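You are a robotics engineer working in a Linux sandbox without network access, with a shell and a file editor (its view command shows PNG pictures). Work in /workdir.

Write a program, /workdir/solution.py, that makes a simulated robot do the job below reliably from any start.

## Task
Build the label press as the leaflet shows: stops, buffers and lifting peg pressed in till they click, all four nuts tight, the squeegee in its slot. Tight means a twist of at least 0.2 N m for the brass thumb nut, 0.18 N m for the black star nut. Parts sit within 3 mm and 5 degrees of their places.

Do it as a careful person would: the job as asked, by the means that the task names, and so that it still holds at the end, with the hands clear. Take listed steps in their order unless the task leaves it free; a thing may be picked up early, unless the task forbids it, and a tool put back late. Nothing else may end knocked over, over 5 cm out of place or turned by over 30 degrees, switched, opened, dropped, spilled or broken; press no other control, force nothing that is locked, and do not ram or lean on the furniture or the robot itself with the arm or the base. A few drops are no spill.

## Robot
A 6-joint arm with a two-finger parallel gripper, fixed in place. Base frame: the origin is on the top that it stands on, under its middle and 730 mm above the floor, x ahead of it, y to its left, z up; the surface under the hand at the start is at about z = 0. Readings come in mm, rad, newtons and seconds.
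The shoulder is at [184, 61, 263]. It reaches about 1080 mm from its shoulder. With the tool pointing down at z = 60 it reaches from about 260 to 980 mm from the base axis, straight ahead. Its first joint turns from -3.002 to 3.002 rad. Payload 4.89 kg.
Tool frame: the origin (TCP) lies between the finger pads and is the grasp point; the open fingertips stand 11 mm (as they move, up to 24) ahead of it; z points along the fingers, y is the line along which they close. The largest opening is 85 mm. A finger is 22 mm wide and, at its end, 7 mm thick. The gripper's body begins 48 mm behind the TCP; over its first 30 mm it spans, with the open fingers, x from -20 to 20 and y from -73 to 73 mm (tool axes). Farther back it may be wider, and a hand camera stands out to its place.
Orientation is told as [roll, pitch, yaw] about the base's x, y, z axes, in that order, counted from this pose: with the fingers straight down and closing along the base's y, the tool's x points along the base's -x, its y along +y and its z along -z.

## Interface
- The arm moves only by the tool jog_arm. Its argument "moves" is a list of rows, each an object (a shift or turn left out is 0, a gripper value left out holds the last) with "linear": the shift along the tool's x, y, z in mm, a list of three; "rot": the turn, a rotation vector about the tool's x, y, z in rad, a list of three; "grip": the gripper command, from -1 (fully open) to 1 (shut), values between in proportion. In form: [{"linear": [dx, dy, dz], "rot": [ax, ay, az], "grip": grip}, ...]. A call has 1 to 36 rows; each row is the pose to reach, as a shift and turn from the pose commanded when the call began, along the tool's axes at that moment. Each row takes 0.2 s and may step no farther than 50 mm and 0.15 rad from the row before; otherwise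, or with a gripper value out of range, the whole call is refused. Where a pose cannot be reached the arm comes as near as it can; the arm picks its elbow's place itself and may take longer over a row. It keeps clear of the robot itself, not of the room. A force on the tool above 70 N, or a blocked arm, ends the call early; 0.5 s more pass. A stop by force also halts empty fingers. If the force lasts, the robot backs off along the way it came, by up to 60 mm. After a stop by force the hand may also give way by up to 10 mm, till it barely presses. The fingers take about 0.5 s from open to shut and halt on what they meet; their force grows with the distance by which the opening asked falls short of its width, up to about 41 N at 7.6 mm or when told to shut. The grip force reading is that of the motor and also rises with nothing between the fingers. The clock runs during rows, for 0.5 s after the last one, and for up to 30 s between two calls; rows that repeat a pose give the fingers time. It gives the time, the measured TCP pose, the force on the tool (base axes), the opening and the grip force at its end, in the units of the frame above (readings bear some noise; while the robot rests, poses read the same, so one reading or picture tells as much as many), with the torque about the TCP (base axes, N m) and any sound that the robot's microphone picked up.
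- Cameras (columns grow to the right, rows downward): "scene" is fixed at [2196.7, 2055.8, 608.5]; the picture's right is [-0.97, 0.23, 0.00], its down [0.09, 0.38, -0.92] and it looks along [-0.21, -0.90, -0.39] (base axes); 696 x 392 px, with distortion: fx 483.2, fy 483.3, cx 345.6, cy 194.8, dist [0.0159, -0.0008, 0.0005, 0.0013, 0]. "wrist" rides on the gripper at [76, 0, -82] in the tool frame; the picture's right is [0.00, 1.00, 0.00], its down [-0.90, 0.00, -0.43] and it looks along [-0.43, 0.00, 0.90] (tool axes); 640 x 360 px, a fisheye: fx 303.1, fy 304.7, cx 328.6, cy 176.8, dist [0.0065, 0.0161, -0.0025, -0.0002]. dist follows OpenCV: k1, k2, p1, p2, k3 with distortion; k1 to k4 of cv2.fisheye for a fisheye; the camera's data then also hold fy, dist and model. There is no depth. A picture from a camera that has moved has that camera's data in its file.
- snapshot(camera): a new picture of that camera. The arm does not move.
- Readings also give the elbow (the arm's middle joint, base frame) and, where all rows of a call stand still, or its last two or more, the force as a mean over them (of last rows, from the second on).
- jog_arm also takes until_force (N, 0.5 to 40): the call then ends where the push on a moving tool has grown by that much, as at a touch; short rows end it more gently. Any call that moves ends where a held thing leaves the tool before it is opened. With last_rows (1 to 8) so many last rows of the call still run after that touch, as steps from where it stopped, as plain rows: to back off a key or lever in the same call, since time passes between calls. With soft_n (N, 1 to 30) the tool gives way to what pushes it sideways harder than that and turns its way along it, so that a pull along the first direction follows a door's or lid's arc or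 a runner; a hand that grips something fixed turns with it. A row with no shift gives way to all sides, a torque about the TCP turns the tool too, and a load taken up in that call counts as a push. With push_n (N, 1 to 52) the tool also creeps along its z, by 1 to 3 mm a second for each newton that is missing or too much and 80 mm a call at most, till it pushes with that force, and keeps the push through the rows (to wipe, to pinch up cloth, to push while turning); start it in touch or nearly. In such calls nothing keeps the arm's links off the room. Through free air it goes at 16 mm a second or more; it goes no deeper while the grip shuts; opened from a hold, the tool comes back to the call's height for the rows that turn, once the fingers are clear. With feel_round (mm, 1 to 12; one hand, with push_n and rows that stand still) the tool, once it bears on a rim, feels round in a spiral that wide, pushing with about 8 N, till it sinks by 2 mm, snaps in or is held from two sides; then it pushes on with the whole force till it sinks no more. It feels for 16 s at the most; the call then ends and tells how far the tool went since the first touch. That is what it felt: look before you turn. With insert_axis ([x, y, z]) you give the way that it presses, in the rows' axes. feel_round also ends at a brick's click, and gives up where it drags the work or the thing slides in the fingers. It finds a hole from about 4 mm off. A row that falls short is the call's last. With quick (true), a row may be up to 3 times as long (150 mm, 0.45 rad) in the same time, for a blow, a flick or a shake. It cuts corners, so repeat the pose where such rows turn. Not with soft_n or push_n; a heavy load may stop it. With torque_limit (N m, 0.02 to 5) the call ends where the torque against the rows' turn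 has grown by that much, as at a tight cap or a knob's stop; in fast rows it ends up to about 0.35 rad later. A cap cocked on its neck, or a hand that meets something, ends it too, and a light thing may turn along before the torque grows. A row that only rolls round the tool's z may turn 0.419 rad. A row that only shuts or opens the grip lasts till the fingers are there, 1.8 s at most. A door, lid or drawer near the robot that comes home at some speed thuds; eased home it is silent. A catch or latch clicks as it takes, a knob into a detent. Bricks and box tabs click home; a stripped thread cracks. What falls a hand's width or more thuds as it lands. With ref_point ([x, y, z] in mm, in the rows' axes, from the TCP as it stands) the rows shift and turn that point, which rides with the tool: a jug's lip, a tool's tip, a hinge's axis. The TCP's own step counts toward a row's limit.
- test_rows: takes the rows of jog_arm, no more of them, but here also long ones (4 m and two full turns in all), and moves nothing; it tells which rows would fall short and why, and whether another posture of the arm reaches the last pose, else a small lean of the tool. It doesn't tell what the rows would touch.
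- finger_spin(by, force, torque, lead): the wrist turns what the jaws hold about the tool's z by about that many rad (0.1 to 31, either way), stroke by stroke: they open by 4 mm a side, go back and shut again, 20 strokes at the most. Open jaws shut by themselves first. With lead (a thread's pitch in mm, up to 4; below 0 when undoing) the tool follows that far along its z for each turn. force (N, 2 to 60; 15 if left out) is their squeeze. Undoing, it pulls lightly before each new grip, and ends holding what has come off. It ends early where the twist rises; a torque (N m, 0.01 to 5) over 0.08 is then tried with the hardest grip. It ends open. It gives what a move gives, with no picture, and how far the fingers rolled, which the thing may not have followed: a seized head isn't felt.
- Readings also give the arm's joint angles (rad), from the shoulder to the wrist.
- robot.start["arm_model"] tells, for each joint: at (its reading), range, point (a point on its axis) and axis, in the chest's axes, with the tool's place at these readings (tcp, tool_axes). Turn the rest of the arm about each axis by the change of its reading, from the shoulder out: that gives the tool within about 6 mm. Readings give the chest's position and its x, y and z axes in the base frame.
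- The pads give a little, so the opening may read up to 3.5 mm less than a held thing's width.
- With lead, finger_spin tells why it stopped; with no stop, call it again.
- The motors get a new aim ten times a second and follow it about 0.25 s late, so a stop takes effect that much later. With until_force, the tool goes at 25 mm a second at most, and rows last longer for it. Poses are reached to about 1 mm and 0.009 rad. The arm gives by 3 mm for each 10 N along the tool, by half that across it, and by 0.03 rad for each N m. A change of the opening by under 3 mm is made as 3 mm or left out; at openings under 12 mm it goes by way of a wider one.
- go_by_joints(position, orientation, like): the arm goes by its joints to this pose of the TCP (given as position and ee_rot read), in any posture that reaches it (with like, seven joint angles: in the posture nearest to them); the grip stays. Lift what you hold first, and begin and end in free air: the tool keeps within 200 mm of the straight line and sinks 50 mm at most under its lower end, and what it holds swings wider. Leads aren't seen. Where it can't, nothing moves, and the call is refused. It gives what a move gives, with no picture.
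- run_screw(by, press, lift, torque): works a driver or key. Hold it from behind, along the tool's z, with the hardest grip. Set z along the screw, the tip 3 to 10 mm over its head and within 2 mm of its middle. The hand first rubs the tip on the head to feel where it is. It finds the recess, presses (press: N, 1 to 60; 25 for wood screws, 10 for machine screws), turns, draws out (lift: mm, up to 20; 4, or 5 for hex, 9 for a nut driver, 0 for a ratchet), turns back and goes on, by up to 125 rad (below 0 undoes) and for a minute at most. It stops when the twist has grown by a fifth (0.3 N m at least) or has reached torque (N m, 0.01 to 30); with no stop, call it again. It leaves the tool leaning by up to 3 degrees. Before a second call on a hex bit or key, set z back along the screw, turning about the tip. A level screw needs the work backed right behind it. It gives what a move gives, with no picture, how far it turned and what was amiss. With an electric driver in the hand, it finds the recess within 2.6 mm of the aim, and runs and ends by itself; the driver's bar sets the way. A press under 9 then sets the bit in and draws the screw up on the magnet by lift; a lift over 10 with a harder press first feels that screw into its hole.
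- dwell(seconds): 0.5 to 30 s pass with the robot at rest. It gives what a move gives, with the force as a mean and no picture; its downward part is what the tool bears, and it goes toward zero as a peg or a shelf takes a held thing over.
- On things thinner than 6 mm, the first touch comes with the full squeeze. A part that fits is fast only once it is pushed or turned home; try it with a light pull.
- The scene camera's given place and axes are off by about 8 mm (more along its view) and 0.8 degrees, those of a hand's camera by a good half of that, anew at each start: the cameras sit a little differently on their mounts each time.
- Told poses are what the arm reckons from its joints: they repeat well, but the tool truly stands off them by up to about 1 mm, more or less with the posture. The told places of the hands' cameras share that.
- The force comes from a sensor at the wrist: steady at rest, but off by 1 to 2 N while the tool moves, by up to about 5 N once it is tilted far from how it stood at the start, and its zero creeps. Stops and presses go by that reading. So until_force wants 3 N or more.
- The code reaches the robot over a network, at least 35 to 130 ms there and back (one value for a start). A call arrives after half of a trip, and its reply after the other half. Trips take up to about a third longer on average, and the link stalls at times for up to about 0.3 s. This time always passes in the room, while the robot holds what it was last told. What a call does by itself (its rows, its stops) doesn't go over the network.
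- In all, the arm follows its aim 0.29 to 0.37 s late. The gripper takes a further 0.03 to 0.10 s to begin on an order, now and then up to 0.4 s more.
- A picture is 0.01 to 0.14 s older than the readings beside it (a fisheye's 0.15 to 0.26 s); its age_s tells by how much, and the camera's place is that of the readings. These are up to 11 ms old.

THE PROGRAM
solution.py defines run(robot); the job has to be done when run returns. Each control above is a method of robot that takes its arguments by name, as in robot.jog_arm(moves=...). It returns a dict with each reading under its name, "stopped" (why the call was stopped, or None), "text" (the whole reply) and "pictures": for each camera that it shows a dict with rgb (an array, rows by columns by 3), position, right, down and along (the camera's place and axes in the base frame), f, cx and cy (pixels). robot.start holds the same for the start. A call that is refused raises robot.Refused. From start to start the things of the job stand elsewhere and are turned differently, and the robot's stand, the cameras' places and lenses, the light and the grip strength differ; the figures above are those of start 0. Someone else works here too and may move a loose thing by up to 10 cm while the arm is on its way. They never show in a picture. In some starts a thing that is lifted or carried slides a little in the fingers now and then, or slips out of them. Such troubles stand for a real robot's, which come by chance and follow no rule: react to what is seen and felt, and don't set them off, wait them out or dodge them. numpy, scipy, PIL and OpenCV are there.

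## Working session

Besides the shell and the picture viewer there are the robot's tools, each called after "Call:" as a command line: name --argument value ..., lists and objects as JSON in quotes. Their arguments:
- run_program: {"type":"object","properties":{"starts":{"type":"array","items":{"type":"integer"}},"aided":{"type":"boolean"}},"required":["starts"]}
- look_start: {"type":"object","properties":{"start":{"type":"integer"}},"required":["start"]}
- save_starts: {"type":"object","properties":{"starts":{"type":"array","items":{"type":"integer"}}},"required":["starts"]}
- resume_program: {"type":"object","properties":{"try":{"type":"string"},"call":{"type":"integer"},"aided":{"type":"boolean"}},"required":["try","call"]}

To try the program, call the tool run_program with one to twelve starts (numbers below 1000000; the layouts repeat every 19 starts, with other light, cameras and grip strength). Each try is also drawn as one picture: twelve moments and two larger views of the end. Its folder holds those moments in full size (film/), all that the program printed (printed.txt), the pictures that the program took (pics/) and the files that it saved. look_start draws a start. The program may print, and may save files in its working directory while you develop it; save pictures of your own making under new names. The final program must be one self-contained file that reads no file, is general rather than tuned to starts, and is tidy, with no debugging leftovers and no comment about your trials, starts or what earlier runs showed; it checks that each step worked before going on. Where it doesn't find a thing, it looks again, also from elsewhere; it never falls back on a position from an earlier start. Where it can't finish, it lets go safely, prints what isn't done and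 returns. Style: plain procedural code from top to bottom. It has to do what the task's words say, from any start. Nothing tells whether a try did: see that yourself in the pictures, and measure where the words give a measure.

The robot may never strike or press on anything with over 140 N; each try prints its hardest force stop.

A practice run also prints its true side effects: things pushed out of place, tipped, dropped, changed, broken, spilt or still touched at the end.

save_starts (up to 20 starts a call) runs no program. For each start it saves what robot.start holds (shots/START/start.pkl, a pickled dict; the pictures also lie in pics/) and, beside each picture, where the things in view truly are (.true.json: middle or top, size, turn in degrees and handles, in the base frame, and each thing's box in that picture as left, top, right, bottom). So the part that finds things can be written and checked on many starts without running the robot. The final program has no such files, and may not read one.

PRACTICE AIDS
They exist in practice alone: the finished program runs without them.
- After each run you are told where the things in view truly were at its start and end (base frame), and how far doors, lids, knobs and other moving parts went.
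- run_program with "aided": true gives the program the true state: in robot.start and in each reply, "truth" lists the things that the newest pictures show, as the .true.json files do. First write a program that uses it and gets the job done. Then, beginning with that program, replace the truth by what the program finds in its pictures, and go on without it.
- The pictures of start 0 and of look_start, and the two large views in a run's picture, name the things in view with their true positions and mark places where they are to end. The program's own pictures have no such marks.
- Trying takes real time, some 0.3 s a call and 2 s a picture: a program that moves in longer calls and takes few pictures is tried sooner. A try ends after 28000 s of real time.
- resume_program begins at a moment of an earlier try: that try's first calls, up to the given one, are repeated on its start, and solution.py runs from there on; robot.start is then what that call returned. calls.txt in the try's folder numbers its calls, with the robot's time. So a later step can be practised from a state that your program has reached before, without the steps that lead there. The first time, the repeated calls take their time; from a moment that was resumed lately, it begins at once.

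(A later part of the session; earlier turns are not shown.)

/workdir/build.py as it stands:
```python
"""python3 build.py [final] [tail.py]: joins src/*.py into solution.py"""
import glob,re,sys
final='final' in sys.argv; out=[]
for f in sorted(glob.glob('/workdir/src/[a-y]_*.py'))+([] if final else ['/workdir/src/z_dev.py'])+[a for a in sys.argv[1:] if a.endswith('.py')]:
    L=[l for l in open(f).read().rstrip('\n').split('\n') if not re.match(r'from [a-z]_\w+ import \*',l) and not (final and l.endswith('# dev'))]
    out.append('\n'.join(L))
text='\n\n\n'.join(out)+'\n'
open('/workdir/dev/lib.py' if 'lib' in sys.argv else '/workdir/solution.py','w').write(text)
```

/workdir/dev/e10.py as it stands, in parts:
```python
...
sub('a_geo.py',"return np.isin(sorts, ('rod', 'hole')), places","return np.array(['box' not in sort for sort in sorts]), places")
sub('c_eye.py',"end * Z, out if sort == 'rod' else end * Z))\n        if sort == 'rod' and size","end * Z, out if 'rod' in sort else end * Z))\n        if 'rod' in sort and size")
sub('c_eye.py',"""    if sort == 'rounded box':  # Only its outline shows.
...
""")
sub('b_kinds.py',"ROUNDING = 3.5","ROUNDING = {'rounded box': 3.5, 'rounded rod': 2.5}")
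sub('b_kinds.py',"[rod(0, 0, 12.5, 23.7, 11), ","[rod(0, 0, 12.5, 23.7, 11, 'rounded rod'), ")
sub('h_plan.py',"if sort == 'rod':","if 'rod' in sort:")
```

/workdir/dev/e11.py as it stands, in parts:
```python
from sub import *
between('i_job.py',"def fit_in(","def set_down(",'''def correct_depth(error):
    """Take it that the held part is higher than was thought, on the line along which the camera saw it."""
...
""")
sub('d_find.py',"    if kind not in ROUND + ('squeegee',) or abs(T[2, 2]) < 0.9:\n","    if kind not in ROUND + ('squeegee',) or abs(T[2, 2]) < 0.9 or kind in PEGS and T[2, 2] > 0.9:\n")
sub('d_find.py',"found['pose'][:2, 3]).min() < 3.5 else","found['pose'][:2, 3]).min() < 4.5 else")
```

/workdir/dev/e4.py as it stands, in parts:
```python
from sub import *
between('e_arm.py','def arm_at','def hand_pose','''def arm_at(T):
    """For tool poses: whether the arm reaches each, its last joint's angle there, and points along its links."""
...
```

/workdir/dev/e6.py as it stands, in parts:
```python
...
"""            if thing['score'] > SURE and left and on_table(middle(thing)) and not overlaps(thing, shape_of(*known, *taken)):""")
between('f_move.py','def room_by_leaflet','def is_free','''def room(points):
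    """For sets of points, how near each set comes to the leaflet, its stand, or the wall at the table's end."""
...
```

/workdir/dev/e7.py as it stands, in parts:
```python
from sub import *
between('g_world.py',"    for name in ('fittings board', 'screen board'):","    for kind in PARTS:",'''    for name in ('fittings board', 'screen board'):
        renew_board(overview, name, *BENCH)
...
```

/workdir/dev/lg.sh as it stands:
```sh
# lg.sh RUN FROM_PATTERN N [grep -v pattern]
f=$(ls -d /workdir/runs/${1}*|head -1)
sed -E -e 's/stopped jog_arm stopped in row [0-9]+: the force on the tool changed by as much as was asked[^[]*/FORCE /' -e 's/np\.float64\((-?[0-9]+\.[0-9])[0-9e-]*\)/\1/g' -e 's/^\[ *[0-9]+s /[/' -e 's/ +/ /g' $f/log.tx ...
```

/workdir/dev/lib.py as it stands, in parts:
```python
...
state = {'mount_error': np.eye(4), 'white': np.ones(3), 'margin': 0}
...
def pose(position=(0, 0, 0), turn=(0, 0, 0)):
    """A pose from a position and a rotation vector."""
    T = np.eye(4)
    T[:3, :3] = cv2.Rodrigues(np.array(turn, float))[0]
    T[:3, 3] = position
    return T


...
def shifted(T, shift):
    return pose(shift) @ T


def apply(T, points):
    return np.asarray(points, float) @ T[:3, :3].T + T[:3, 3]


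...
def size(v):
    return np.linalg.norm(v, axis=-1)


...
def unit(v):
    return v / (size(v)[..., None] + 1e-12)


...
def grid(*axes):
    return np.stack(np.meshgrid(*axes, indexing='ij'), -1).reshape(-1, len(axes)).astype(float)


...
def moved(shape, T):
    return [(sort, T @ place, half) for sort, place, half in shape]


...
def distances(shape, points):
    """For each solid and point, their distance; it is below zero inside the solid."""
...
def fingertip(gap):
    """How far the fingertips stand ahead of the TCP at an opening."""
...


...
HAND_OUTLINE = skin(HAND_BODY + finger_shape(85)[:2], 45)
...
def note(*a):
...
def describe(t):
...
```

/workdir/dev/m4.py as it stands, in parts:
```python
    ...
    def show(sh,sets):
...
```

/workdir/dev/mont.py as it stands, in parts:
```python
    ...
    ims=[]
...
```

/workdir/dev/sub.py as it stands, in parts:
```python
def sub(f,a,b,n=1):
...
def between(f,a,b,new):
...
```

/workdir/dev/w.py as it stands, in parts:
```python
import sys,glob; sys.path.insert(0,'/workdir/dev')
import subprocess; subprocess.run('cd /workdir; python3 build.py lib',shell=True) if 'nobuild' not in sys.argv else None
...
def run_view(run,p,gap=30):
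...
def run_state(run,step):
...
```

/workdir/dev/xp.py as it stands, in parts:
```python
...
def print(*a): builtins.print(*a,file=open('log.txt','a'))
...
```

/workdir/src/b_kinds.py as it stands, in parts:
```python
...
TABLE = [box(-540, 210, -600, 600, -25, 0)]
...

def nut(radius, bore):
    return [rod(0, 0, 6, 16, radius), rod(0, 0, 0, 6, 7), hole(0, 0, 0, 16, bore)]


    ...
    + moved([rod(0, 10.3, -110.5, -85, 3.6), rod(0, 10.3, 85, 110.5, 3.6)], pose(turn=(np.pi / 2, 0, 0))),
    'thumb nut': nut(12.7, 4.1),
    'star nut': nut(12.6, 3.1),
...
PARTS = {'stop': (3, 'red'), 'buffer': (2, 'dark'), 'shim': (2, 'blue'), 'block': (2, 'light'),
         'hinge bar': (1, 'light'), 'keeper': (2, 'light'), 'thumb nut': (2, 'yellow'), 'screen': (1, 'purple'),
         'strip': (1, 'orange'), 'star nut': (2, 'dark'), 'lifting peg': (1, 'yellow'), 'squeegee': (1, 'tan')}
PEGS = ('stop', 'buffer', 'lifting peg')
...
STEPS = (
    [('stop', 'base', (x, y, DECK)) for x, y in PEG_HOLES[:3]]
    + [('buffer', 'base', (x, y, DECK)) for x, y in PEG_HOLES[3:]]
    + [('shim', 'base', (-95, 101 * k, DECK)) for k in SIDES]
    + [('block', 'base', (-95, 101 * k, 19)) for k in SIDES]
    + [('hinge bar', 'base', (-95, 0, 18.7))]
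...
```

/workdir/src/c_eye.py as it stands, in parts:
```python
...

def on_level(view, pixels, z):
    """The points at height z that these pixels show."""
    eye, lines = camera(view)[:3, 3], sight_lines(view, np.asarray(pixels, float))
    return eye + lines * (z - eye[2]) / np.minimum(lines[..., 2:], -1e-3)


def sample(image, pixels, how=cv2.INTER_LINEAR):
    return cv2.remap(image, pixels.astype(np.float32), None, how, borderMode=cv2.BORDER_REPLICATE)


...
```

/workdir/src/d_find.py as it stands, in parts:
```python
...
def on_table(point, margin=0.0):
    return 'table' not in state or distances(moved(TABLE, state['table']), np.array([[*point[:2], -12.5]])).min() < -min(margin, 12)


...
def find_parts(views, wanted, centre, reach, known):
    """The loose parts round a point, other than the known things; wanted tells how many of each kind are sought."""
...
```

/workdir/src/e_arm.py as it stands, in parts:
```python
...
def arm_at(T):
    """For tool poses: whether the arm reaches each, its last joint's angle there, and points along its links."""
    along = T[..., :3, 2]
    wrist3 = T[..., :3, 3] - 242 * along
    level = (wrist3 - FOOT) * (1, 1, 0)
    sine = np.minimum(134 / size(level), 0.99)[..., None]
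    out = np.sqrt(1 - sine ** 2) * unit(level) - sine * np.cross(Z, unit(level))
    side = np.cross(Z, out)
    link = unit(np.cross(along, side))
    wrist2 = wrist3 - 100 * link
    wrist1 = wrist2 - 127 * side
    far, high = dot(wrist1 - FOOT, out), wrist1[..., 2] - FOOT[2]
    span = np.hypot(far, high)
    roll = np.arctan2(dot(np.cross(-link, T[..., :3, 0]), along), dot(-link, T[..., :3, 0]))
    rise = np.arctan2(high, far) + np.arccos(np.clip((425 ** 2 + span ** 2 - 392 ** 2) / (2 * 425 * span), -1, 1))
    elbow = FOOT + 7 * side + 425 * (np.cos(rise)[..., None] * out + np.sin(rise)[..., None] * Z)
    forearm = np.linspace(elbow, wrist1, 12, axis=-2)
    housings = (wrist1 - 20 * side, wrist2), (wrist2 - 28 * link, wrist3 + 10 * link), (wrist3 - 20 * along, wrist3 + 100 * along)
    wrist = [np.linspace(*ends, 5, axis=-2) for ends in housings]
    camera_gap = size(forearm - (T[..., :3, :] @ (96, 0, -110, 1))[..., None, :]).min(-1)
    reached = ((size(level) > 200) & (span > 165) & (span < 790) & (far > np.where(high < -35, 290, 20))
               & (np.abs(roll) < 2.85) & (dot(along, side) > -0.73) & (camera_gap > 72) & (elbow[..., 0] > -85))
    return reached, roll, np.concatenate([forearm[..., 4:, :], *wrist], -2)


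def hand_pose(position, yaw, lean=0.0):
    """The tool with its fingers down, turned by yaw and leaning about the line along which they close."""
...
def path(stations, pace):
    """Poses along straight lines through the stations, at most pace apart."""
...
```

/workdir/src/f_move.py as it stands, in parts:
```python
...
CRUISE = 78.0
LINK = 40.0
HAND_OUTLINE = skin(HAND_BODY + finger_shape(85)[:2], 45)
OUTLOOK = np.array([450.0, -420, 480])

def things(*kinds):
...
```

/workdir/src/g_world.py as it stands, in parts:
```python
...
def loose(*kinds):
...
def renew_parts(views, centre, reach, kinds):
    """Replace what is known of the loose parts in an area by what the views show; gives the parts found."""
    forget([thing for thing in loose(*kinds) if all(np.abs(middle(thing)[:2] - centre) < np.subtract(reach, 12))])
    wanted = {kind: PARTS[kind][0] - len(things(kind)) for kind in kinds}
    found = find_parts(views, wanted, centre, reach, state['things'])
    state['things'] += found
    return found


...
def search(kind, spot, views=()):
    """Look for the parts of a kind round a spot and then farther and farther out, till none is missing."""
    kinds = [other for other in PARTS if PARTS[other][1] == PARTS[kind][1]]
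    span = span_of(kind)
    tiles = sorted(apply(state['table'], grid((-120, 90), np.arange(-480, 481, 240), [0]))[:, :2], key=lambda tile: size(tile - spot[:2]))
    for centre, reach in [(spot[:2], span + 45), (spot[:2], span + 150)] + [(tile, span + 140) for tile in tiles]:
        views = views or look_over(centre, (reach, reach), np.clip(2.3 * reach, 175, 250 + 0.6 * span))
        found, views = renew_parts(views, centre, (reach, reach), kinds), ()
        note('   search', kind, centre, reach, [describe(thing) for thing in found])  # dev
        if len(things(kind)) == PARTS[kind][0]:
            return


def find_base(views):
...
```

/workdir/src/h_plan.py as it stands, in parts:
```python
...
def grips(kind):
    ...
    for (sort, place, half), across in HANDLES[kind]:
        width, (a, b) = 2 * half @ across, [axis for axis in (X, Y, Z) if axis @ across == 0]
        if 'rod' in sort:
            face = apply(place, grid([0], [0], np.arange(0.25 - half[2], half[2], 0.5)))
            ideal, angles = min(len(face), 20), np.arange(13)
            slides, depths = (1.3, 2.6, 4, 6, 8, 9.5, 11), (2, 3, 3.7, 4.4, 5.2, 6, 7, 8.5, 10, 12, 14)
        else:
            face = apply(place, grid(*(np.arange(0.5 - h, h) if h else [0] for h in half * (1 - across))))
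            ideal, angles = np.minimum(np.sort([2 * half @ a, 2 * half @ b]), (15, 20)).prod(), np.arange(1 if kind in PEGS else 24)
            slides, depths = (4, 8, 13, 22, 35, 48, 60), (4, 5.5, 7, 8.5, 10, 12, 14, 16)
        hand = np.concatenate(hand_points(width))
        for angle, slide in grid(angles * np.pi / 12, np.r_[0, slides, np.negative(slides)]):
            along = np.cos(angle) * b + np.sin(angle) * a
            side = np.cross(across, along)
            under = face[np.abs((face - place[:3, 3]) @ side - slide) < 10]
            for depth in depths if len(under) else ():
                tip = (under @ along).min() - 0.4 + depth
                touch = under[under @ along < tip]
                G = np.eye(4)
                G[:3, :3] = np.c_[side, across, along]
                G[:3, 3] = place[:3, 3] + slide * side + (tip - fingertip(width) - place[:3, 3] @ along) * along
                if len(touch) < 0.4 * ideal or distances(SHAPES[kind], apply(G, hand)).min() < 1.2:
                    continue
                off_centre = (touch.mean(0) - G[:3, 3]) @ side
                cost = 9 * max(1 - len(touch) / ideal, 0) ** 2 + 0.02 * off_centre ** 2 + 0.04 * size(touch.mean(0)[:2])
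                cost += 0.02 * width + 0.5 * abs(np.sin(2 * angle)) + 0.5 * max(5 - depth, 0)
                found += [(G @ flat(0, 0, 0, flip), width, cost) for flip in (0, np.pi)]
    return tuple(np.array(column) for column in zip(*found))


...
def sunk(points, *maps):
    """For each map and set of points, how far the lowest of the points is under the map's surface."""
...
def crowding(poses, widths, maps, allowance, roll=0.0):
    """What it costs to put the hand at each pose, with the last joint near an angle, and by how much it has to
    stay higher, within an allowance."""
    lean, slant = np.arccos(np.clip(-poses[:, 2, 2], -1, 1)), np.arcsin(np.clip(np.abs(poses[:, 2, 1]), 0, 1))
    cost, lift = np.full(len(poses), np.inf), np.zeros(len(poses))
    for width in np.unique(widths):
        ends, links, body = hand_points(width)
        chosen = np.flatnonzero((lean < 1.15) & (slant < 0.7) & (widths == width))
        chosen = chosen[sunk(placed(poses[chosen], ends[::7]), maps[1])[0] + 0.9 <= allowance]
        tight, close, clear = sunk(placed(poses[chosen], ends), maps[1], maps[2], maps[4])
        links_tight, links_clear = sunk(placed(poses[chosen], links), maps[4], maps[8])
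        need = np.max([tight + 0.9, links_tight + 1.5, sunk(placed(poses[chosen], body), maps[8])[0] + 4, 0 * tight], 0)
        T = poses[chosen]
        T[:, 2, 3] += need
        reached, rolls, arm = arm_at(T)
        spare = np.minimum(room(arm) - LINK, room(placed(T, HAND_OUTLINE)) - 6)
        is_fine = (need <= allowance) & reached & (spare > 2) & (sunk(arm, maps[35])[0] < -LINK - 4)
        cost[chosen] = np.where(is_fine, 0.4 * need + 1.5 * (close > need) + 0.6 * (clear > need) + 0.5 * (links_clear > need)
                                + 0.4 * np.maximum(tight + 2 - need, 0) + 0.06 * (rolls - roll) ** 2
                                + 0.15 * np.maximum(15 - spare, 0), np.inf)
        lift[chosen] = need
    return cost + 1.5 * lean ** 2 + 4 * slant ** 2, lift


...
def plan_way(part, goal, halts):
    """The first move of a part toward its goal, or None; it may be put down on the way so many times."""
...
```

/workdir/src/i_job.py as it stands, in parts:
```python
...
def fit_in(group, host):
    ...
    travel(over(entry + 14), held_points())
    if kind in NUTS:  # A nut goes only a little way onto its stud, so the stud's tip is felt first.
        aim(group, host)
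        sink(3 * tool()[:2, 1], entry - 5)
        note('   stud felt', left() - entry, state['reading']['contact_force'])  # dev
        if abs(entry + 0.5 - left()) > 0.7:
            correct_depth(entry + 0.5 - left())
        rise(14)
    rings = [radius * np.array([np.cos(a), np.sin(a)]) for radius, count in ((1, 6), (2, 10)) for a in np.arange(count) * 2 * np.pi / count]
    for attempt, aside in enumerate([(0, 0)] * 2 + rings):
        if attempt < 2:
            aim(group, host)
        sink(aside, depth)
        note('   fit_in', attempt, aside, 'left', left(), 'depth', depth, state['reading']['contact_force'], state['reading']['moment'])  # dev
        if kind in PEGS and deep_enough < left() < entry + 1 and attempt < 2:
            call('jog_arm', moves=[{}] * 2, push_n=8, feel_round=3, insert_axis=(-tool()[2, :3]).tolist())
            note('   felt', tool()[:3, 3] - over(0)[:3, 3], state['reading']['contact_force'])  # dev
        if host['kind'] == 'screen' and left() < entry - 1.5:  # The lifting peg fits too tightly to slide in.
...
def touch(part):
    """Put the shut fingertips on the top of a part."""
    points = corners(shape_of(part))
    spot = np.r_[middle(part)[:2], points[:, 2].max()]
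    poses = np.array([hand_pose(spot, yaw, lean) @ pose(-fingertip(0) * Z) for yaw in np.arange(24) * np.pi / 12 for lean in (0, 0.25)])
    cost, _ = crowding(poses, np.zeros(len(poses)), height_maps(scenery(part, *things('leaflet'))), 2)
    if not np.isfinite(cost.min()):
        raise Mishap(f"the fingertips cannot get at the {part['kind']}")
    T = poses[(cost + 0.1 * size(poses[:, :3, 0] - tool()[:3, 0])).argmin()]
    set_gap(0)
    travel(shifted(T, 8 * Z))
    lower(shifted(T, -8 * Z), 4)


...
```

Call:
run_program --starts '[89,90,91,92,93,94]'

```text
start 89: the program ran to its end; ended at 1542 s after 541 calls; force stops 0; side effects: none; picture: runs/041_start89/film.png
truly, at the start (base frame, mm): press base middle [442.0, -439.0, 26.0], turned 90.0 degrees; blue shim middle [411.0, -227.0, 20.0], turned 89.0 degrees; white bearing block middle [325.0, -190.0, 16.0], turned 179.0 degrees; keeper plate middle [414.0, -107.0, 21.0], turned 89.0 degrees; blue shim middle [413.0, -167.0, 20.0], turned 89.0 degrees; white bearing block middle [328.0, -80.0, 16.0], turned 179.0 degrees; keeper plate middle [415.0, -47.0, 21.0], turned 89.0 degrees; hinge bar middle [522.0, -762.0, 31.0], turned 91.0 degrees; label screen middle [350.0, -839.0, 18.0], turned -57.0 degrees; orange clamp strip middle [589.0, -761.0, 21.0], turned 91.0 degrees; small squeegee middle [381.0, -685.0, 38.0], turned 96.0 degrees; red lay stop middle [526.0, -265.0, 16.0], turned 95.0 degrees; red lay stop middle [557.0, -206.0, 22.0], turned 89.0 degrees; red lay stop middle [475.0, -195.0, 16.0], turned 110.0 degrees; black buffer middle [559.0, -118.0, 23.0], turned 89.0 degrees; black buffer middle [357.0, -12.0, 18.0], turned 103.0 degrees
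truly, at the end (base frame, mm): press base middle [442.0, -437.0, 26.0], turned 89.0 degrees; white bearing block middle [345.0, -538.0, 26.0], turned -91.0 degrees; keeper plate middle [347.0, -335.0, 38.0], turned 89.0 degrees; white bearing block middle [348.0, -336.0, 26.0], turned 89.0 degrees; keeper plate middle [346.0, -537.0, 38.0], turned 90.0 degrees; hinge bar middle [365.0, -437.0, 41.0], turned 89.0 degrees; label screen middle [461.0, -437.0, 36.0], turned 90.0 degrees; orange clamp strip middle [378.0, -436.0, 49.0], turned 90.0 degrees; small squeegee middle [508.0, -331.0, 43.0], turned 89.0 degrees; brass thumb nut middle [326.0, -335.0, 50.0], turned -70.0 degrees; black star nut middle [377.0, -482.0, 61.0], turned -6.0 degrees; black star nut middle [379.0, -392.0, 61.0], turned 67.0 degrees; yellow lifting peg middle [545.0, -437.0, 52.0], turned 66.0 degrees; press leaflet middle [120.0, -377.0, 133.0], turned 80.0 degrees; fittings board middle [438.0, -138.0, 11.0], turned 89.0 degrees; screen board middle [439.0, -764.0, 12.0], turned 91.0 degrees
truly, parts that move: white proof box left lid wing turns from 90 (shut) to 0 (open) degrees: 0 at the start, 0 to 0 on the way, 0 at the end; white proof box lid flap turns from 90 (shut) to 0 (open) degrees: 0 at the start, 0 to 0 on the way, 0 at the end; white proof box left side turns from 90 (shut) to 0 (open) degrees: 0 at the start, 0 to 0 on the way, 0 at the end; white proof box lid turns from 90 (shut) to 0 (open) degrees: 0 at the start, 0 to 0 on the way, 0 at the end
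The press is built.

start 90: the program ran to its end; ended at 1563 s after 544 calls; force stops 0; side effects: none; picture: runs/041_start90/film.png
truly, at the start (base frame, mm): press base middle [441.0, -439.0, 26.0], turned 90.0 degrees; blue shim middle [416.0, -229.0, 20.0], turned 90.0 degrees; white bearing block middle [329.0, -194.0, 16.0], turned -180.0 degrees; keeper plate middle [416.0, -109.0, 21.0], turned 90.0 degrees; blue shim middle [416.0, -169.0, 20.0], turned 90.0 degrees; white bearing block middle [325.0, -109.0, 16.0], turned -77.0 degrees; keeper plate middle [416.0, -49.0, 21.0], turned 90.0 degrees; hinge bar middle [514.0, -769.0, 31.0], turned 92.0 degrees; label screen middle [326.0, -854.0, 18.0], turned -153.0 degrees; orange clamp strip middle [620.0, -740.0, 4.0], turned 87.0 degrees; small squeegee middle [417.0, -677.0, 38.0], turned 113.0 degrees; red lay stop middle [561.0, -248.0, 22.0], turned 90.0 degrees; red lay stop middle [440.0, -263.0, 16.0], turned 138.0 degrees; red lay stop middle [486.0, -212.0, 16.0], turned -143.0 degrees; black buffer middle [367.0, -268.0, 18.0], turned -76.0 degrees; black buffer middle [561.0, -72.0, 23.0], turned 90.0 degrees
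truly, at the end (base frame, mm): press base middle [441.0, -438.0, 26.0], turned 90.0 degrees; white bearing block middle [346.0, -538.0, 26.0], turned 90.0 degrees; keeper plate middle [347.0, -336.0, 38.0], turned 89.0 degrees; white bearing block middle [347.0, -336.0, 26.0], turned -90.0 degrees; keeper plate middle [346.0, -538.0, 38.0], turned 90.0 degrees; hinge bar middle [364.0, -438.0, 41.0], turned 90.0 degrees; label screen middle [461.0, -437.0, 36.0], turned 90.0 degrees; orange clamp strip middle [377.0, -437.0, 49.0], turned 90.0 degrees; small squeegee middle [507.0, -331.0, 43.0], turned -90.0 degrees; brass thumb nut middle [325.0, -336.0, 50.0], turned -175.0 degrees; black star nut middle [377.0, -483.0, 61.0], turned 87.0 degrees; black star nut middle [377.0, -393.0, 61.0], turned 173.0 degrees; yellow lifting peg middle [545.0, -437.0, 53.0], turned 112.0 degrees; press leaflet middle [178.0, -356.0, 133.0], turned 88.0 degrees; fittings board middle [441.0, -139.0, 11.0], turned 90.0 degrees; screen board middle [432.0, -772.0, 12.0], turned 92.0 degrees
truly, parts that move: white proof box left side turns from 90 (shut) to 0 (open) degrees: 0 at the start, 0 to 0 on the way, 0 at the end; white proof box left lid wing turns from 90 (shut) to 0 (open) degrees: 0 at the start, 0 to 0 on the way, 0 at the end; white proof box lid flap turns from 90 (shut) to 0 (open) degrees: 0 at the start, 0 to 0 on the way, 0 at the end; white proof box back wall turns from 90 (shut) to 0 (open) degrees: -0 at the start, -0 to -0 on the way, -0 at the end; white proof box inner wall turns from 90 (shut) to 0 (open) degrees: -0 at the start, -0 to -0 on the way, -0 at the end; white proof box front wall turns from 90 (shut) to 0 (open) degrees: -0 at the start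, -0 to -0 on the way, -0 at the end; white proof box lid turns from 90 (shut) to 0 (open) degrees: 0 at the start, 0 to 0 on the way, 0 at the end
The press is built.

start 91: the program ran to its end; ended at 1561 s after 510 calls; force stops 0; side effects: none; picture: runs/041_start91/film.png
truly, at the start (base frame, mm): press base middle [442.0, -339.0, 26.0], turned 90.0 degrees; blue shim middle [417.0, -129.0, 20.0], turned 90.0 degrees; white bearing block middle [314.0, -123.0, 16.0], turned 45.0 degrees; keeper plate middle [417.0, -9.0, 21.0], turned 90.0 degrees; blue shim middle [417.0, -69.0, 20.0], turned 90.0 degrees; white bearing block middle [336.0, -6.0, 16.0], turned -42.0 degrees; keeper plate middle [417.0, 51.0, 21.0], turned 90.0 degrees; hinge bar middle [528.0, -620.0, 31.0], turned 93.0 degrees; label screen middle [357.0, -720.0, 18.0], turned 121.0 degrees; orange clamp strip middle [595.0, -617.0, 21.0], turned 93.0 degrees; small squeegee middle [360.0, -523.0, 38.0], turned 93.0 degrees; red lay stop middle [562.0, -149.0, 22.0], turned 90.0 degrees; red lay stop middle [562.0, -105.0, 22.0], turned 90.0 degrees; red lay stop middle [562.0, -61.0, 22.0], turned 90.0 degrees; black buffer middle [562.0, -17.0, 23.0], turned 90.0 degrees; black buffer middle [562.0, 27.0, 23.0], turned 90.0 degrees
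truly, at the end (base frame, mm): press base middle [442.0, -337.0, 26.0], turned 89.0 degrees; white bearing block middle [346.0, -437.0, 26.0], turned 89.0 degrees; keeper plate middle [349.0, -235.0, 38.0], turned 89.0 degrees; blue shim middle [349.0, -235.0, 16.0], turned 89.0 degrees; white bearing block middle [348.0, -235.0, 26.0], turned -91.0 degrees; keeper plate middle [345.0, -437.0, 38.0], turned 89.0 degrees; hinge bar middle [365.0, -336.0, 41.0], turned 89.0 degrees; label screen middle [462.0, -337.0, 36.0], turned 89.0 degrees; orange clamp strip middle [377.0, -336.0, 49.0], turned 90.0 degrees; small squeegee middle [508.0, -231.0, 43.0], turned 89.0 degrees; brass thumb nut middle [326.0, -235.0, 50.0], turned -126.0 degrees; black star nut middle [378.0, -381.0, 61.0], turned -123.0 degrees; black star nut middle [379.0, -291.0, 61.0], turned -41.0 degrees; yellow lifting peg middle [546.0, -338.0, 52.0], turned 8.0 degrees; press leaflet middle [175.0, -463.0, 133.0], turned 82.0 degrees; screen board middle [445.0, -624.0, 12.0], turned 93.0 degrees
truly, parts that move: white proof box left side turns from 90 (shut) to 0 (open) degrees: 0 at the start, 0 to 0 on the way, 0 at the end; white proof box left front ear turns from 90 (shut) to 0 (open) degrees: -0 at the start, -0 to -0 on the way, -0 at the end; white proof box left lid wing turns from 90 (shut) to 0 (open) degrees: 0 at the start, 0 to 0 on the way, 0 at the end
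thumb nut: the thumb nut is not where it was
The press is built.

start 92: the program ran to its end; ended at 1886 s after 696 calls; force stops 0; side effects: none; picture: runs/041_start92/film.png
truly, at the start (base frame, mm): press base middle [442.0, -439.0, 26.0], turned 90.0 degrees; blue shim middle [417.0, -229.0, 19.0], turned 90.0 degrees; white bearing block middle [313.0, -264.0, 16.0], turned -113.0 degrees; keeper plate middle [417.0, -109.0, 21.0], turned 90.0 degrees; blue shim middle [417.0, -169.0, 19.0], turned 90.0 degrees; white bearing block middle [343.0, -28.0, 16.0], turned -15.0 degrees; keeper plate middle [417.0, -49.0, 21.0], turned 90.0 degrees; hinge bar middle [524.0, -739.0, 31.0], turned 90.0 degrees; label screen middle [325.0, -782.0, 18.0], turned 97.0 degrees; orange clamp strip middle [609.0, -599.0, 12.0], turned 87.0 degrees; small squeegee middle [362.0, -634.0, 38.0], turned 90.0 degrees; red lay stop middle [402.0, -12.0, 16.0], turned -78.0 degrees; black buffer middle [533.0, -73.0, 18.0], turned 143.0 degrees; brass thumb nut middle [330.0, -116.0, 17.0], turned 82.0 degrees; black star nut middle [500.0, -109.0, 17.0], turned 90.0 degrees; black star nut middle [481.0, -60.0, 17.0], turned 83.0 degrees
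truly, at the end (base frame, mm): press base middle [442.0, -438.0, 26.0], turned 89.0 degrees; blue shim middle [345.0, -537.0, 16.0], turned 89.0 degrees; white bearing block middle [348.0, -336.0, 26.0], turned -91.0 degrees; keeper plate middle [348.0, -336.0, 37.0], turned 90.0 degrees; white bearing block middle [345.0, -538.0, 26.0], turned -91.0 degrees; keeper plate middle [346.0, -537.0, 37.0], turned 89.0 degrees; hinge bar middle [364.0, -436.0, 41.0], turned 89.0 degrees; label screen middle [462.0, -437.0, 36.0], turned 89.0 degrees; orange clamp strip middle [378.0, -435.0, 49.0], turned 89.0 degrees; small squeegee middle [507.0, -331.0, 43.0], turned 89.0 degrees; brass thumb nut middle [324.0, -537.0, 49.0], turned -5.0 degrees; brass thumb nut middle [326.0, -335.0, 49.0], turned -104.0 degrees; black star nut middle [378.0, -391.0, 61.0], turned 47.0 degrees; black star nut middle [377.0, -481.0, 61.0], turned 28.0 degrees; yellow lifting peg middle [546.0, -438.0, 52.0], turned 138.0 degrees; fittings board middle [442.0, -139.0, 10.0], turned 90.0 degrees
truly, parts that move: white proof box left lid wing turns from 90 (shut) to 0 (open) degrees: 0 at the start, 0 to 0 on the way, 0 at the end; white proof box left back ear turns from 90 (shut) to 0 (open) degrees: 0 at the start, 0 to 0 on the way, 0 at the end; white proof box left side turns from 90 (shut) to 0 (open) degrees: 0 at the start, 0 to 0 on the way, 0 at the end
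stop: the fingers did not get down beside the stop
stop: the fingers did not get down beside the stop
stop: the fingers did not get down beside the stop
stop: the fingers did not get down beside the stop
thumb nut: the hand was stopped on its way
The press is built.

start 93: the program ran to its end; ended at 1696 s after 569 calls; force stops 0; side effects: none; picture: runs/041_start93/film.png
truly, at the start (base frame, mm): press base middle [392.0, -389.0, 26.0], turned 90.0 degrees; blue shim middle [363.0, -181.0, 20.0], turned 93.0 degrees; white bearing block middle [275.0, -215.0, 16.0], turned 114.0 degrees; keeper plate middle [358.0, -62.0, 21.0], turned 93.0 degrees; blue shim middle [361.0, -122.0, 20.0], turned 93.0 degrees; white bearing block middle [269.0, -40.0, 16.0], turned -177.0 degrees; keeper plate middle [355.0, -2.0, 21.0], turned 93.0 degrees; hinge bar middle [475.0, -689.0, 31.0], turned 90.0 degrees; label screen middle [307.0, -813.0, 18.0], turned -24.0 degrees; orange clamp strip middle [574.0, -587.0, 10.0], turned -91.0 degrees; small squeegee middle [374.0, -630.0, 38.0], turned -135.0 degrees; red lay stop middle [475.0, -72.0, 16.0], turned -91.0 degrees; black buffer middle [503.0, -63.0, 23.0], turned 93.0 degrees; black buffer middle [501.0, -19.0, 23.0], turned 93.0 degrees; brass thumb nut middle [443.0, -118.0, 17.0], turned 93.0 degrees; black star nut middle [440.0, -58.0, 17.0], turned 93.0 degrees
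truly, at the end (base frame, mm): press base middle [392.0, -387.0, 26.0], turned 89.0 degrees; white bearing block middle [299.0, -285.0, 26.0], turned 89.0 degrees; keeper plate middle [299.0, -285.0, 38.0], turned 89.0 degrees; white bearing block middle [296.0, -487.0, 26.0], turned 89.0 degrees; keeper plate middle [296.0, -486.0, 38.0], turned 89.0 degrees; hinge bar middle [315.0, -386.0, 41.0], turned 89.0 degrees; label screen middle [412.0, -387.0, 36.0], turned 90.0 degrees; orange clamp strip middle [328.0, -387.0, 49.0], turned -91.0 degrees; small squeegee middle [458.0, -282.0, 43.0], turned -91.0 degrees; brass thumb nut middle [276.0, -285.0, 50.0], turned -112.0 degrees; black star nut middle [328.0, -431.0, 61.0], turned 41.0 degrees; black star nut middle [329.0, -341.0, 61.0], turned 88.0 degrees; yellow lifting peg middle [496.0, -388.0, 52.0], turned 56.0 degrees; press leaflet middle [130.0, -387.0, 133.0], turned 88.0 degrees; fittings board middle [385.0, -91.0, 11.0], turned 93.0 degrees; screen board middle [392.0, -689.0, 12.0], turned 90.0 degrees
truly, parts that move: white proof box left lid wing turns from 90 (shut) to 0 (open) degrees: 0 at the start, 0 to 0 on the way, 0 at the end; white proof box left side turns from 90 (shut) to 0 (open) degrees: 0 at the start, 0 to 0 on the way, 0 at the end; white proof box back wall turns from 90 (shut) to 0 (open) degrees: -0 at the start, -0 to -0 on the way, -0 at the end; white proof box front wall turns from 90 (shut) to 0 (open) degrees: -0 at the start, -0 to -0 on the way, -0 at the end; white proof box inner wall turns from 90 (shut) to 0 (open) degrees: -0 at the start, -0 to -0 on the way, -0 at the end; white proof box lid flap turns from 90 (shut) to 0 (open) degrees: 0 at the start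, 0 to 0 on the way, 0 at the end; white proof box lid turns from 90 (shut) to 0 (open) degrees: 0 at the start, 0 to 0 on the way, 0 at the end; white proof box right lid wing turns from 90 (shut) to 0 (open) degrees: 0 at the start, 0 to 0 on the way, 0 at the end
buffer: the buffer slipped out of the fingers
strip: the strip is not where it was put
The press is built.

start 94: the program ran to its end; ended at 1501 s after 508 calls; force stops 0; side effects: none; picture: runs/041_start94/film.png
truly, at the start (base frame, mm): press base middle [442.0, -339.0, 26.0], turned 90.0 degrees; blue shim middle [417.0, -129.0, 20.0], turned 90.0 degrees; white bearing block middle [317.0, -64.0, 16.0], turned -5.0 degrees; keeper plate middle [417.0, -9.0, 21.0], turned 90.0 degrees; blue shim middle [417.0, -69.0, 20.0], turned 90.0 degrees; white bearing block middle [330.0, 16.0, 16.0], turned 180.0 degrees; keeper plate middle [417.0, 51.0, 21.0], turned 90.0 degrees; hinge bar middle [529.0, -669.0, 31.0], turned 87.0 degrees; label screen middle [354.0, -728.0, 18.0], turned -116.0 degrees; orange clamp strip middle [596.0, -672.0, 21.0], turned 87.0 degrees; small squeegee middle [371.0, -557.0, 38.0], turned 87.0 degrees; red lay stop middle [524.0, -155.0, 16.0], turned -3.0 degrees; red lay stop middle [562.0, -105.0, 22.0], turned 90.0 degrees; red lay stop middle [562.0, -61.0, 22.0], turned 90.0 degrees; black buffer middle [562.0, -17.0, 23.0], turned 90.0 degrees; black buffer middle [562.0, 27.0, 23.0], turned 90.0 degrees
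truly, at the end (base frame, mm): press base middle [442.0, -338.0, 26.0], turned 89.0 degrees; blue shim middle [345.0, -438.0, 17.0], turned 89.0 degrees; white bearing block middle [345.0, -438.0, 26.0], turned 89.0 degrees; keeper plate middle [348.0, -236.0, 38.0], turned 89.0 degrees; white bearing block middle [348.0, -235.0, 26.0], turned 89.0 degrees; keeper plate middle [346.0, -437.0, 38.0], turned 90.0 degrees; hinge bar middle [364.0, -337.0, 41.0], turned 89.0 degrees; label screen middle [461.0, -338.0, 36.0], turned 89.0 degrees; orange clamp strip middle [377.0, -336.0, 49.0], turned 89.0 degrees; small squeegee middle [508.0, -231.0, 43.0], turned 89.0 degrees; brass thumb nut middle [323.0, -437.0, 50.0], turned 90.0 degrees; brass thumb nut middle [326.0, -235.0, 50.0], turned -67.0 degrees; black star nut middle [377.0, -382.0, 61.0], turned 39.0 degrees; black star nut middle [378.0, -292.0, 61.0], turned 91.0 degrees; yellow lifting peg middle [545.0, -341.0, 52.0], turned -55.0 degrees; fittings board middle [442.0, -39.0, 11.0], turned 90.0 degrees
truly, parts that move: white proof box left lid wing turns from 90 (shut) to 0 (open) degrees: 0 at the start, 0 to 0 on the way, 0 at the end; white proof box left side turns from 90 (shut) to 0 (open) degrees: 0 at the start, 0 to 0 on the way, 0 at the end; white proof box lid flap turns from 90 (shut) to 0 (open) degrees: 0 at the start, 0 to 0 on the way, 0 at the end; white proof box left front ear turns from 90 (shut) to 0 (open) degrees: -0 at the start, -0 to -0 on the way, -0 at the end; white proof box inner wall turns from 90 (shut) to 0 (open) degrees: -0 at the start, -0 to -0 on the way, -0 at the end
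thumb nut: the thumb nut is not where it was
The press is built.
```

```bash
cd /workdir; ls runs | tail -7; bash dev/lg.sh 041_start92 "STEP 0" 400 "refit\|press " | awk '/STEP 3/{exit} 1' | grep -v "measure\|gap\|fit_in\|felt" | cut -c1-150 | head -50; grep -B4 -A3 "MISHAP the hand was stopped" runs/041_start92/log.txt | cut -c1-220; for f in runs/0{39,40,41}_start*/log.txt; do echo -n "$(echo $f | cut -d/ -f2) "; grep "hinge off" $f | sed -E 's/.*hinge off//; s/array//g; s/ +/ /g' | tr '\n' ' '; echo; done
```

```text
040_start89
041_start89
041_start90
041_start91
041_start92
041_start93
041_start94
[c53 p26] STEP 0 ('stop', 'base', (-28, -25, 14.0))
[c53 p26] plan stop [ 523.3 -191.5 15.9] yaw 111 tilt 90 score 0.85 sh 0.89 (array([ 561.34, -205.36, 21. ]), 13.7, 4.1)
[c59 p27] pick short 7.68 [-0.1, -0.1, -0.8]
[c59 p27] MISHAP the fingers did not get down beside the stop
[c81 p37] board fittings board [ 441.3 -139.3 4.5] yaw -0 tilt 0 score 0.93 sh 0.00
[c81 p37] plan stop [ 521.4 -192. 15.9] yaw 111 tilt 90 score 0.78 sh 0.82 (array([ 561.24, -205.29, 21. ]), 13.7, 4.1)
[c87 p38] pick short 6.2 [0.3, -0.3, -1.1]
[c87 p38] MISHAP the fingers did not get down beside the stop
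[c109 p48] board fittings board [ 441.2 -139.4 4.5] yaw -0 tilt 0 score 0.94 sh 0.00
[c109 p48] plan stop [400. -17.4 15.8] yaw -154 tilt 90 score 0.79 sh 0.86 (array([ 480. , -196. , 15.85]), 7.2, -0.0)
[c115 p49] pick short -0.62 [0.1, 0.3, 0.4]
[c123 p50] plan stop [ 480.9 -201.7 15.8] yaw 88 tilt 90 score 0.79 sh 0.86 (array([ 561.03, -249.63, 20.99]), 13.7, 3.7)
[c130 p51] pick short 0.29 [-0.2, 0.7, 0.9]
[c140 p53] plan stop [ 562.4 -250.3 26.5] yaw 140 tilt 0 score 0.79 sh 0.86 ('goal', 13.7, -0.0)
[c147 p54] pick short -0.49 [0.4, 0.2, 0.6]
[c154 p55] FORCE [403.5, -463.9, 41.4] [0.1, -0.1, 0.9]
[c162 p56] FORCE [413.6, -464.7, 50.1] [0.1, 0.4, 0.7]
[c170 p56] STEP 1 ('stop', 'base', (-28, 25, 14.0))
[c170 p56] plan stop [ 490.6 -161.3 15.9] yaw -88 tilt 90 score 0.78 sh 0.84 (array([ 561.24, -249.8 , 21.08]), 13.7, 3.1)
[c177 p57] pick short -0.13 [-0.5, 1.3, 0.8]
[c187 p59] plan stop [ 561.5 -248.4 26.5] yaw -37 tilt 0 score 0.78 sh 0.84 ('goal', 13.7, -0.0)
[c194 p60] pick short -0.32 [0.1, 0.2, 0.6]
[c201 p61] FORCE [403.7, -413.5, 42.1] [-0.1, -0.4, 1.2]
[c209 p62] FORCE [413.5, -413.8, 50.4] [-0.3, -0.2, 0.8]
[c216 p62] STEP 2 ('stop', 'base', (30, -53, 14.0))
[c216 p62] plan stop [ 521.3 -192.5 15.9] yaw -70 tilt 90 score 0.75 sh 0.80 ('goal', 13.7, 4.2)
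[c223 p63] pick short 20.59 [0.4, -0.6, -1.2]
[c223 p63] MISHAP the fingers did not get down beside the stop
[c245 p73] board fittings board [ 441.5 -139.5 4.2] yaw 0 tilt 0 score 0.97 sh 0.00
[c245 p73] plan stop [ 521.6 -192.3 15.9] yaw 111 tilt 90 score 0.85 sh 0.89 ('goal', 13.7, 4.2)
[c251 p74] pick short 19.98 [-0.1, -0.3, -1.5]
[c251 p74] MISHAP the fingers did not get down beside the stop
[c273 p84] board fittings board [ 441.2 -139.5 4.2] yaw -0 tilt 0 score 0.94 sh 0.00
[c273 p84] plan stop [ 521.3 -192.5 15.9] yaw 108 tilt 90 score 0.85 sh 0.89 (array([ 480. , -180. , 15.88]), 19.7, -0.0)
[c279 p85] pick short -0.44 [-0.1, 0.4, 0.1]
[c287 p86] plan stop [ 480.1 -174.1 15.9] yaw 4 tilt 90 score 0.85 sh 0.89 ('goal', 13.7, 3.8)
[c294 p87] pick short 0.11 [-0.2, -0.1, -0.9]
[c309 p89] FORCE [473.2, -498.9, 50.6] [0.0, 0.7, 1.5]
[1742s c539 p124]    measure thumb nut [ 0.44  0.73 -0.03] [-0.17 -0.01 -0.02] 0.65 0.79 0.69
[1745s c541 p124]    pick short 0.26 [-0.1, 0.0, 0.2]
[1747s c542 p124]    gap 25.5 25.4 [0.8, -0.3, -0.1]
[1752s c545 p124]    stopped jog_arm stopped in row 1: the held thing left the tool; the commanded pose is now the measured one [482.7, -219.2, 106.7] [0.5, 0.6, -0.2]
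[1752s c545 p124]   MISHAP the hand was stopped on its way
[1758s c551 p126]    refit base 13 [-0.22 -0.55  0.04] [ 0.9  -0.27  1.92] 0.89
[1758s c551 p126]    refit hinge bar 1 [-0.03  0.33  0.  ] [-0.    0.   -0.78] 0.79
[1761s c555 p128]    measure thumb nut [-0.55  1.39  0.03] [-2.49  0.75 -0.02] 0.02 0.07 0.09
039_start76  [([19.62, -0.15]), ([-94.75, -1.6 ])] 
039_start80  [([20.54, -0.4 ]), ([-95.05, -0.15])] 
039_start81  [([19.97, 0.3 ]), ([-94.37, 0.07])] 
039_start82  [([20.87, -0.36]), ([-94.71, -0.35])] 
039_start84  [([19.64, 1.14]), ([-95.02, 1.48])]  [([19.66, 0.41]), ([-95. , 0.67])] 
039_start85  [([19.35, 2.44]), ([-95.05, 1.23])]  [([19.34, 1.7 ]), ([-95.05, 0.53])] 
040_start84  [([19.8 , 1.29]), ([-94.73, 1.38])]  [([19.98, 0.42]), ([-94.55, 0.88])] 
040_start85  [([20.23, 1.95]), ([-94.75, 1.83])]  [([20.42, 0.35]), ([-94.56, 0.51])] 
040_start86  [([19.39, 2.55]), ([-95.81, 1.86])]  [([19.46, 0.81]), ([-95.74, 0.41])] 
040_start87  [([19.24, -1.15]), ([-95.92, -1.72])]  [([19.42, -0.67]), ([-95.74, -1.17])] 
040_start88  [([21.11, 0.82]), ([-93.79, 0.95])] 
040_start89  [([20.08, 2.78]), ([-94.89, 1.52])]  [([19.98, 3.4 ]), ([-94.99, 2.13])]  [([20.27, 0.95]), ([-94.7 , 0.23])] 
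041_start89  [([19.39, 2.7 ]), ([-95.47, 1.28])]  [([20.12, 1.05]), ([-94.74, 0.2 ])] 
041_start90  [([19.76, 3.11]), ([-95.4 , 1.54])]  [([19.49, 0.93]), ([-95.68, -0.45])] 
041_start91  [([19.69, 1.54]), ([-95.17, 1.31])]  [([19.97, 0.68]), ([-94.89, 0.33])] 
041_start92  [([19.88, 0.5 ]), ([-96.07, 0.97])] 
041_start93  [([20.05, 2.16]), ([-94.69, 1.9 ])]  [([20.52, 0.57]), ([-94.22, 0.69])] 
041_start94  [([19.72, -0.41]), ([-94.94, -0.14])] 
```

```bash
cd /workdir; grep -n "c5[7-9] \|c22[0-3] " runs/041_start92/log.txt | cut -c1-260; grep -n "c51[7-9] " runs/040_start85/log.txt | cut -c1-260; cd dev; cat > t1.py <<'E'
from w import *
run_state('041_start92',0)
for p in (27,38,63,74,57,87,51):
    T=run_view('041_start92',p)['tool']
    for dz in (0,-40):
        U=shifted(T,(0,0,dz)); r,roll,links=arm_at(U)
        along=U[:3,2]; side=unit(links[12]-links[8])
        cg=size(links[:8]-apply(U,(96,0,-110))).min()
        print(p,U[:3,3],'along',along,'reached',r,'roll',round(float(roll),2),'w1',links[7],'dot',round(float(along@side),2),'cam',round(cg),'body',round(size(links[:8,None]-apply(U,HAND_OUTLINE)).min()))
E
python3 t1.py; python3 pics.py "[('041_start92',27),('041_start92',63)]" 2 0.8
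```

```text
30:[ 401s c57 p27]    measure stop [ 0.07  0.01 -0.01] [-2.33 -0.81 -4.1 ] 0.81 0.88 0.85
31:[ 404s c59 p27]    stopped jog_arm stopped in row 8: the arm was blocked (forearm on something outside); the commanded pose is now the measured one [518.7, -175.0, 40.8] [-0.1, -0.1, -0.8]
32:[ 404s c59 p27]    pick short 7.68 [-0.1, -0.1, -0.8]
33:[ 404s c59 p27]   MISHAP the fingers did not get down beside the stop
104:[ 713s c221 p63]    measure stop [ 0.47  0.23 -0.01] [-2.99 -0.98  6.45] 0.81 0.89 0.82
105:[ 719s c223 p63]    stopped jog_arm stopped in row 7: the arm was blocked (forearm on something outside); the commanded pose is now the measured one [515.2, -178.2, 53.7] [0.4, -0.6, -1.2]
106:[ 719s c223 p63]    pick short 20.59 [0.4, -0.6, -1.2]
107:[ 719s c223 p63]   MISHAP the fingers did not get down beside the stop
313:[1933s c517 p113]    measure star nut [ 0.17  0.21 -0.01] [ 0.21  3.98 -0.01] 0.78 0.84 0.86
314:[1937s c519 p113]    stopped jog_arm stopped in row 9: the force on the tool changed by as much as was asked; the commanded pose now lies on the row's line, as far along as the tool got [445.2, -57.9, 40.8] [-0.7, 0.2, 0.8]
315:[1937s c519 p113]    pick short 5.93 [-0.7, 0.2, 0.8]
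316:[1937s c519 p113]   MISHAP the fingers did not get down beside the star nut
27 [ 516.81 -175.     74.81] along [ 0.29 -0.82 -0.5 ] reached True roll -2.54 w1 [344.11 -78.25 123.48] dot -0.7 cam 153 body 86
27 [ 516.81 -175.     34.81] along [ 0.29 -0.82 -0.5 ] reached True roll -2.54 w1 [344.11 -78.25  83.48] dot -0.7 cam 145 body 83
38 [ 516.05 -174.85   74.36] along [ 0.27 -0.83 -0.49] reached True roll -2.52 w1 [346.83 -76.79 123.09] dot -0.72 cam 151 body 84
38 [ 516.05 -174.85   34.36] along [ 0.27 -0.83 -0.49] reached True roll -2.52 w1 [346.83 -76.79  83.09] dot -0.72 cam 143 body 81
63 [ 516.07 -176.     74.18] along [ 0.27 -0.82 -0.5 ] reached True roll -2.52 w1 [345.65 -78.26 123.95] dot -0.71 cam 152 body 85
63 [ 516.07 -176.     34.18] along [ 0.27 -0.82 -0.5 ] reached True roll -2.52 w1 [345.65 -78.26  83.95] dot -0.71 cam 144 body 82
74 [ 516.05 -175.2    74.3 ] along [ 0.28 -0.82 -0.5 ] reached True roll -2.53 w1 [344.69 -77.94 123.58] dot -0.71 cam 152 body 85
74 [ 516.05 -175.2    34.3 ] along [ 0.28 -0.82 -0.5 ] reached True roll -2.53 w1 [344.69 -77.94  83.58] dot -0.71 cam 144 body 82
57 [ 491.08 -180.17   75.12] along [-0.06  0.86 -0.5 ] reached True roll 0.3 w1 [ 368.95 -417.88  278.7 ] dot 0.46 cam 237 body 182
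57 [ 491.08 -180.17   35.12] along [-0.06  0.86 -0.5 ] reached True roll 0.3 w1 [ 368.95 -417.88  238.7 ] dot 0.46 cam 237 body 182
87 [ 479.15 -160.49   79.22] along [ 0.03 -0.5  -0.87] reached True roll 1.01 w1 [ 330.33 -115.51  262.38] dot -0.44 cam 215 body 109
87 [ 479.15 -160.49   39.22] along [ 0.03 -0.5  -0.87] reached True roll 1.01 w1 [ 330.33 -115.51  222.38] dot -0.44 cam 215 body 109
51 [ 480.02 -215.86   78.54] along [ 0.02  0.5  -0.87] reached True roll -2.54 w1 [ 318.57 -338.26  329.23] dot 0.31 cam 257 body 177
51 [ 480.02 -215.86   38.54] along [ 0.02  0.5  -0.87] reached True roll -2.54 w1 [ 318.57 -338.26  289.23] dot 0.31 cam 257 body 177
```

```bash
cd /workdir; cat > dev/ed.py <<'E'
import sys; sys.path.insert(0,'/workdir/dev')
from sub import *
sub('f_move.py',"LINK = 40.0\n","LINK = 40.0\nLINK_HEIGHTS = np.repeat((78, 44), (13, 10))  # How far the points along the arm stay over things; the wrist bulges.\n")
sub('h_plan.py',"(sunk(arm, maps[35])[0] < -LINK - 4)","(sunk(arm - np.outer(LINK_HEIGHTS, Z), maps[35])[0] < 0)")
between('c_eye.py',"def on_level(","def sample(","")
sub('e_arm.py',"    rise = np.arctan2","    slope = np.arctan2")
sub('e_arm.py',"np.cos(rise)[..., None] * out + np.sin(rise)","np.cos(slope)[..., None] * out + np.sin(slope)")
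s=open('/workdir/src/h_plan.py').read().replace('touch = under','pressed = under').replace('len(touch)','len(pressed)').replace('touch.mean','pressed.mean'); open('/workdir/src/h_plan.py','w').write(s)
sub('b_kinds.py',"def nut(radius","def knob(radius")
sub('b_kinds.py',": nut(12",": knob(12",2)
sub('g_world.py',"""        found, views = renew_parts(views, centre, (reach, reach), kinds), ()
        note('   search', kind, centre, reach, [describe(thing) for thing in found])  # dev
        if len(things(kind)) == PARTS[kind][0]:
            return
""","""        renew_parts(views, centre, (reach, reach), kinds)
        note('   search', kind, centre, reach, [describe(thing) for thing in loose(*kinds)])  # dev
        if len(things(kind)) == PARTS[kind][0]:
            return
        views = ()
""")
sub('g_world.py',"""by what the views show; gives the parts found.\"\"\"""","""by what the views show.\"\"\"""")
sub('g_world.py',"""    found = find_parts(views, wanted, centre, reach, state['things'])
    state['things'] += found
    return found
""","""    state['things'] += find_parts(views, wanted, centre, reach, state['things'])
""")
sub('g_world.py',"""    tiles = sorted(apply(state['table'], grid((-120, 90), np.arange(-480, 481, 240), [0]))[:, :2], key=lambda tile: size(tile - spot[:2]))
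""","""    tiles = apply(state['table'], grid((-120, 90), np.arange(-480, 481, 240), [0]))[:, :2]
    tiles = tiles[np.argsort(size(tiles - spot[:2]))]
""")
sub('d_find.py',"""    return 'table' not in state or distances(moved(TABLE, state['table']), np.array([[*point[:2], -12.5]])).min() < -min(margin, 12)
""","""    if 'table' not in state:
        return True
    return distances(moved(TABLE, state['table']), np.array([[*point[:2], -12.5]])).min() < -min(margin, 12)
""")
sub('i_job.py',"""    rings = [radius * np.array([np.cos(a), np.sin(a)]) for radius, count in ((1, 6), (2, 10)) for a in np.arange(count) * 2 * np.pi / count]
""","""    rings = [radius * np.array([np.cos(angle), np.sin(angle)])
             for radius, count in ((1, 6), (2, 10)) for angle in np.arange(count) * 2 * np.pi / count]
""")
sub('i_job.py',"""    poses = np.array([hand_pose(spot, yaw, lean) @ pose(-fingertip(0) * Z) for yaw in np.arange(24) * np.pi / 12 for lean in (0, 0.25)])
""","""    poses = np.array([hand_pose(spot, yaw, lean) @ pose(-fingertip(0) * Z)
                      for yaw, lean in grid(np.arange(24) * np.pi / 12, (0, 0.25))])
""")
sub('h_plan.py',"""            ideal, angles = np.minimum(np.sort([2 * half @ a, 2 * half @ b]), (15, 20)).prod(), np.arange(1 if kind in PEGS else 24)
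""","""            ideal = np.minimum(np.sort([2 * half @ a, 2 * half @ b]), (15, 20)).prod()
            angles = np.arange(1 if kind in PEGS else 24)
""")
E
python3 dev/ed.py; python3 build.py final; python3 dev/unused.py; python3 build.py; cd dev; cat > t1.py <<'E'
from w import *
for run,step,n in (('041_start92',0,0),('041_start92',2,2),('036_start78',2,2)):
    run_state(run,step)
    state['reading']={'position':[450,-300,200],'ee_rot':[0,0,0],'finger_gap':20}
    base=things('base')[0]; goal=base['pose']@pose(STEPS[n][2])
    for part in loose('stop'):
        p=plan_way(part,goal,2); G=part['pose']@p['spin']@p['grip']
        print(run,describe(part),('goal' if p['place'] is goal else p['place'][:3,3],p['width'],G[:3,2]),arm_at(G)[2].shape,arm_at(G)[2][7])
E
python3 t1.py
```

```text
unused top ['run'] dups []
undefined set()
lines 1609 long []
041_start92 stop [ 523.3 -191.5   15.9] yaw 111 tilt 90 score 0.85 sh 0.89 (array([ 561.34, -205.36,   21.  ]), np.float64(13.7), array([ 0.16, -0.47, -0.87])) (23, 3) [ 339.08 -135.57  207.08]
041_start92 stop [ 492.6 -160.8   15.9] yaw -57 tilt 90 score 0.78 sh 0.83 (array([ 561.37, -249.36,   21.  ]), np.float64(13.7), array([-0.09,  0.86, -0.5 ])) (23, 3) [ 380.74 -417.45  236.54]
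041_start92 stop [402.5 -16.6  15.8] yaw -68 tilt 90 score 0.72 sh 0.75 (array([ 480.  , -196.  ,   15.85]), np.float64(7.2), array([ 0., -0., -1.])) (23, 3) [257.26 -76.6  277.09]
041_start92 stop [ 521.3 -192.5   15.9] yaw -70 tilt 90 score 0.75 sh 0.80 ('goal', np.float64(13.7), array([ 0.16, -0.48, -0.87])) (23, 3) [ 339.3  -135.61  207.7 ]
036_start78 stop [ 338.4 -248.2   15.9] yaw -146 tilt 90 score 0.68 sh 0.73 (array([ 480.  , -212.  ,   15.85]), np.float64(19.7), array([-0., -0., -1.])) (23, 3) [ 183.52 -218.12  277.73]
```

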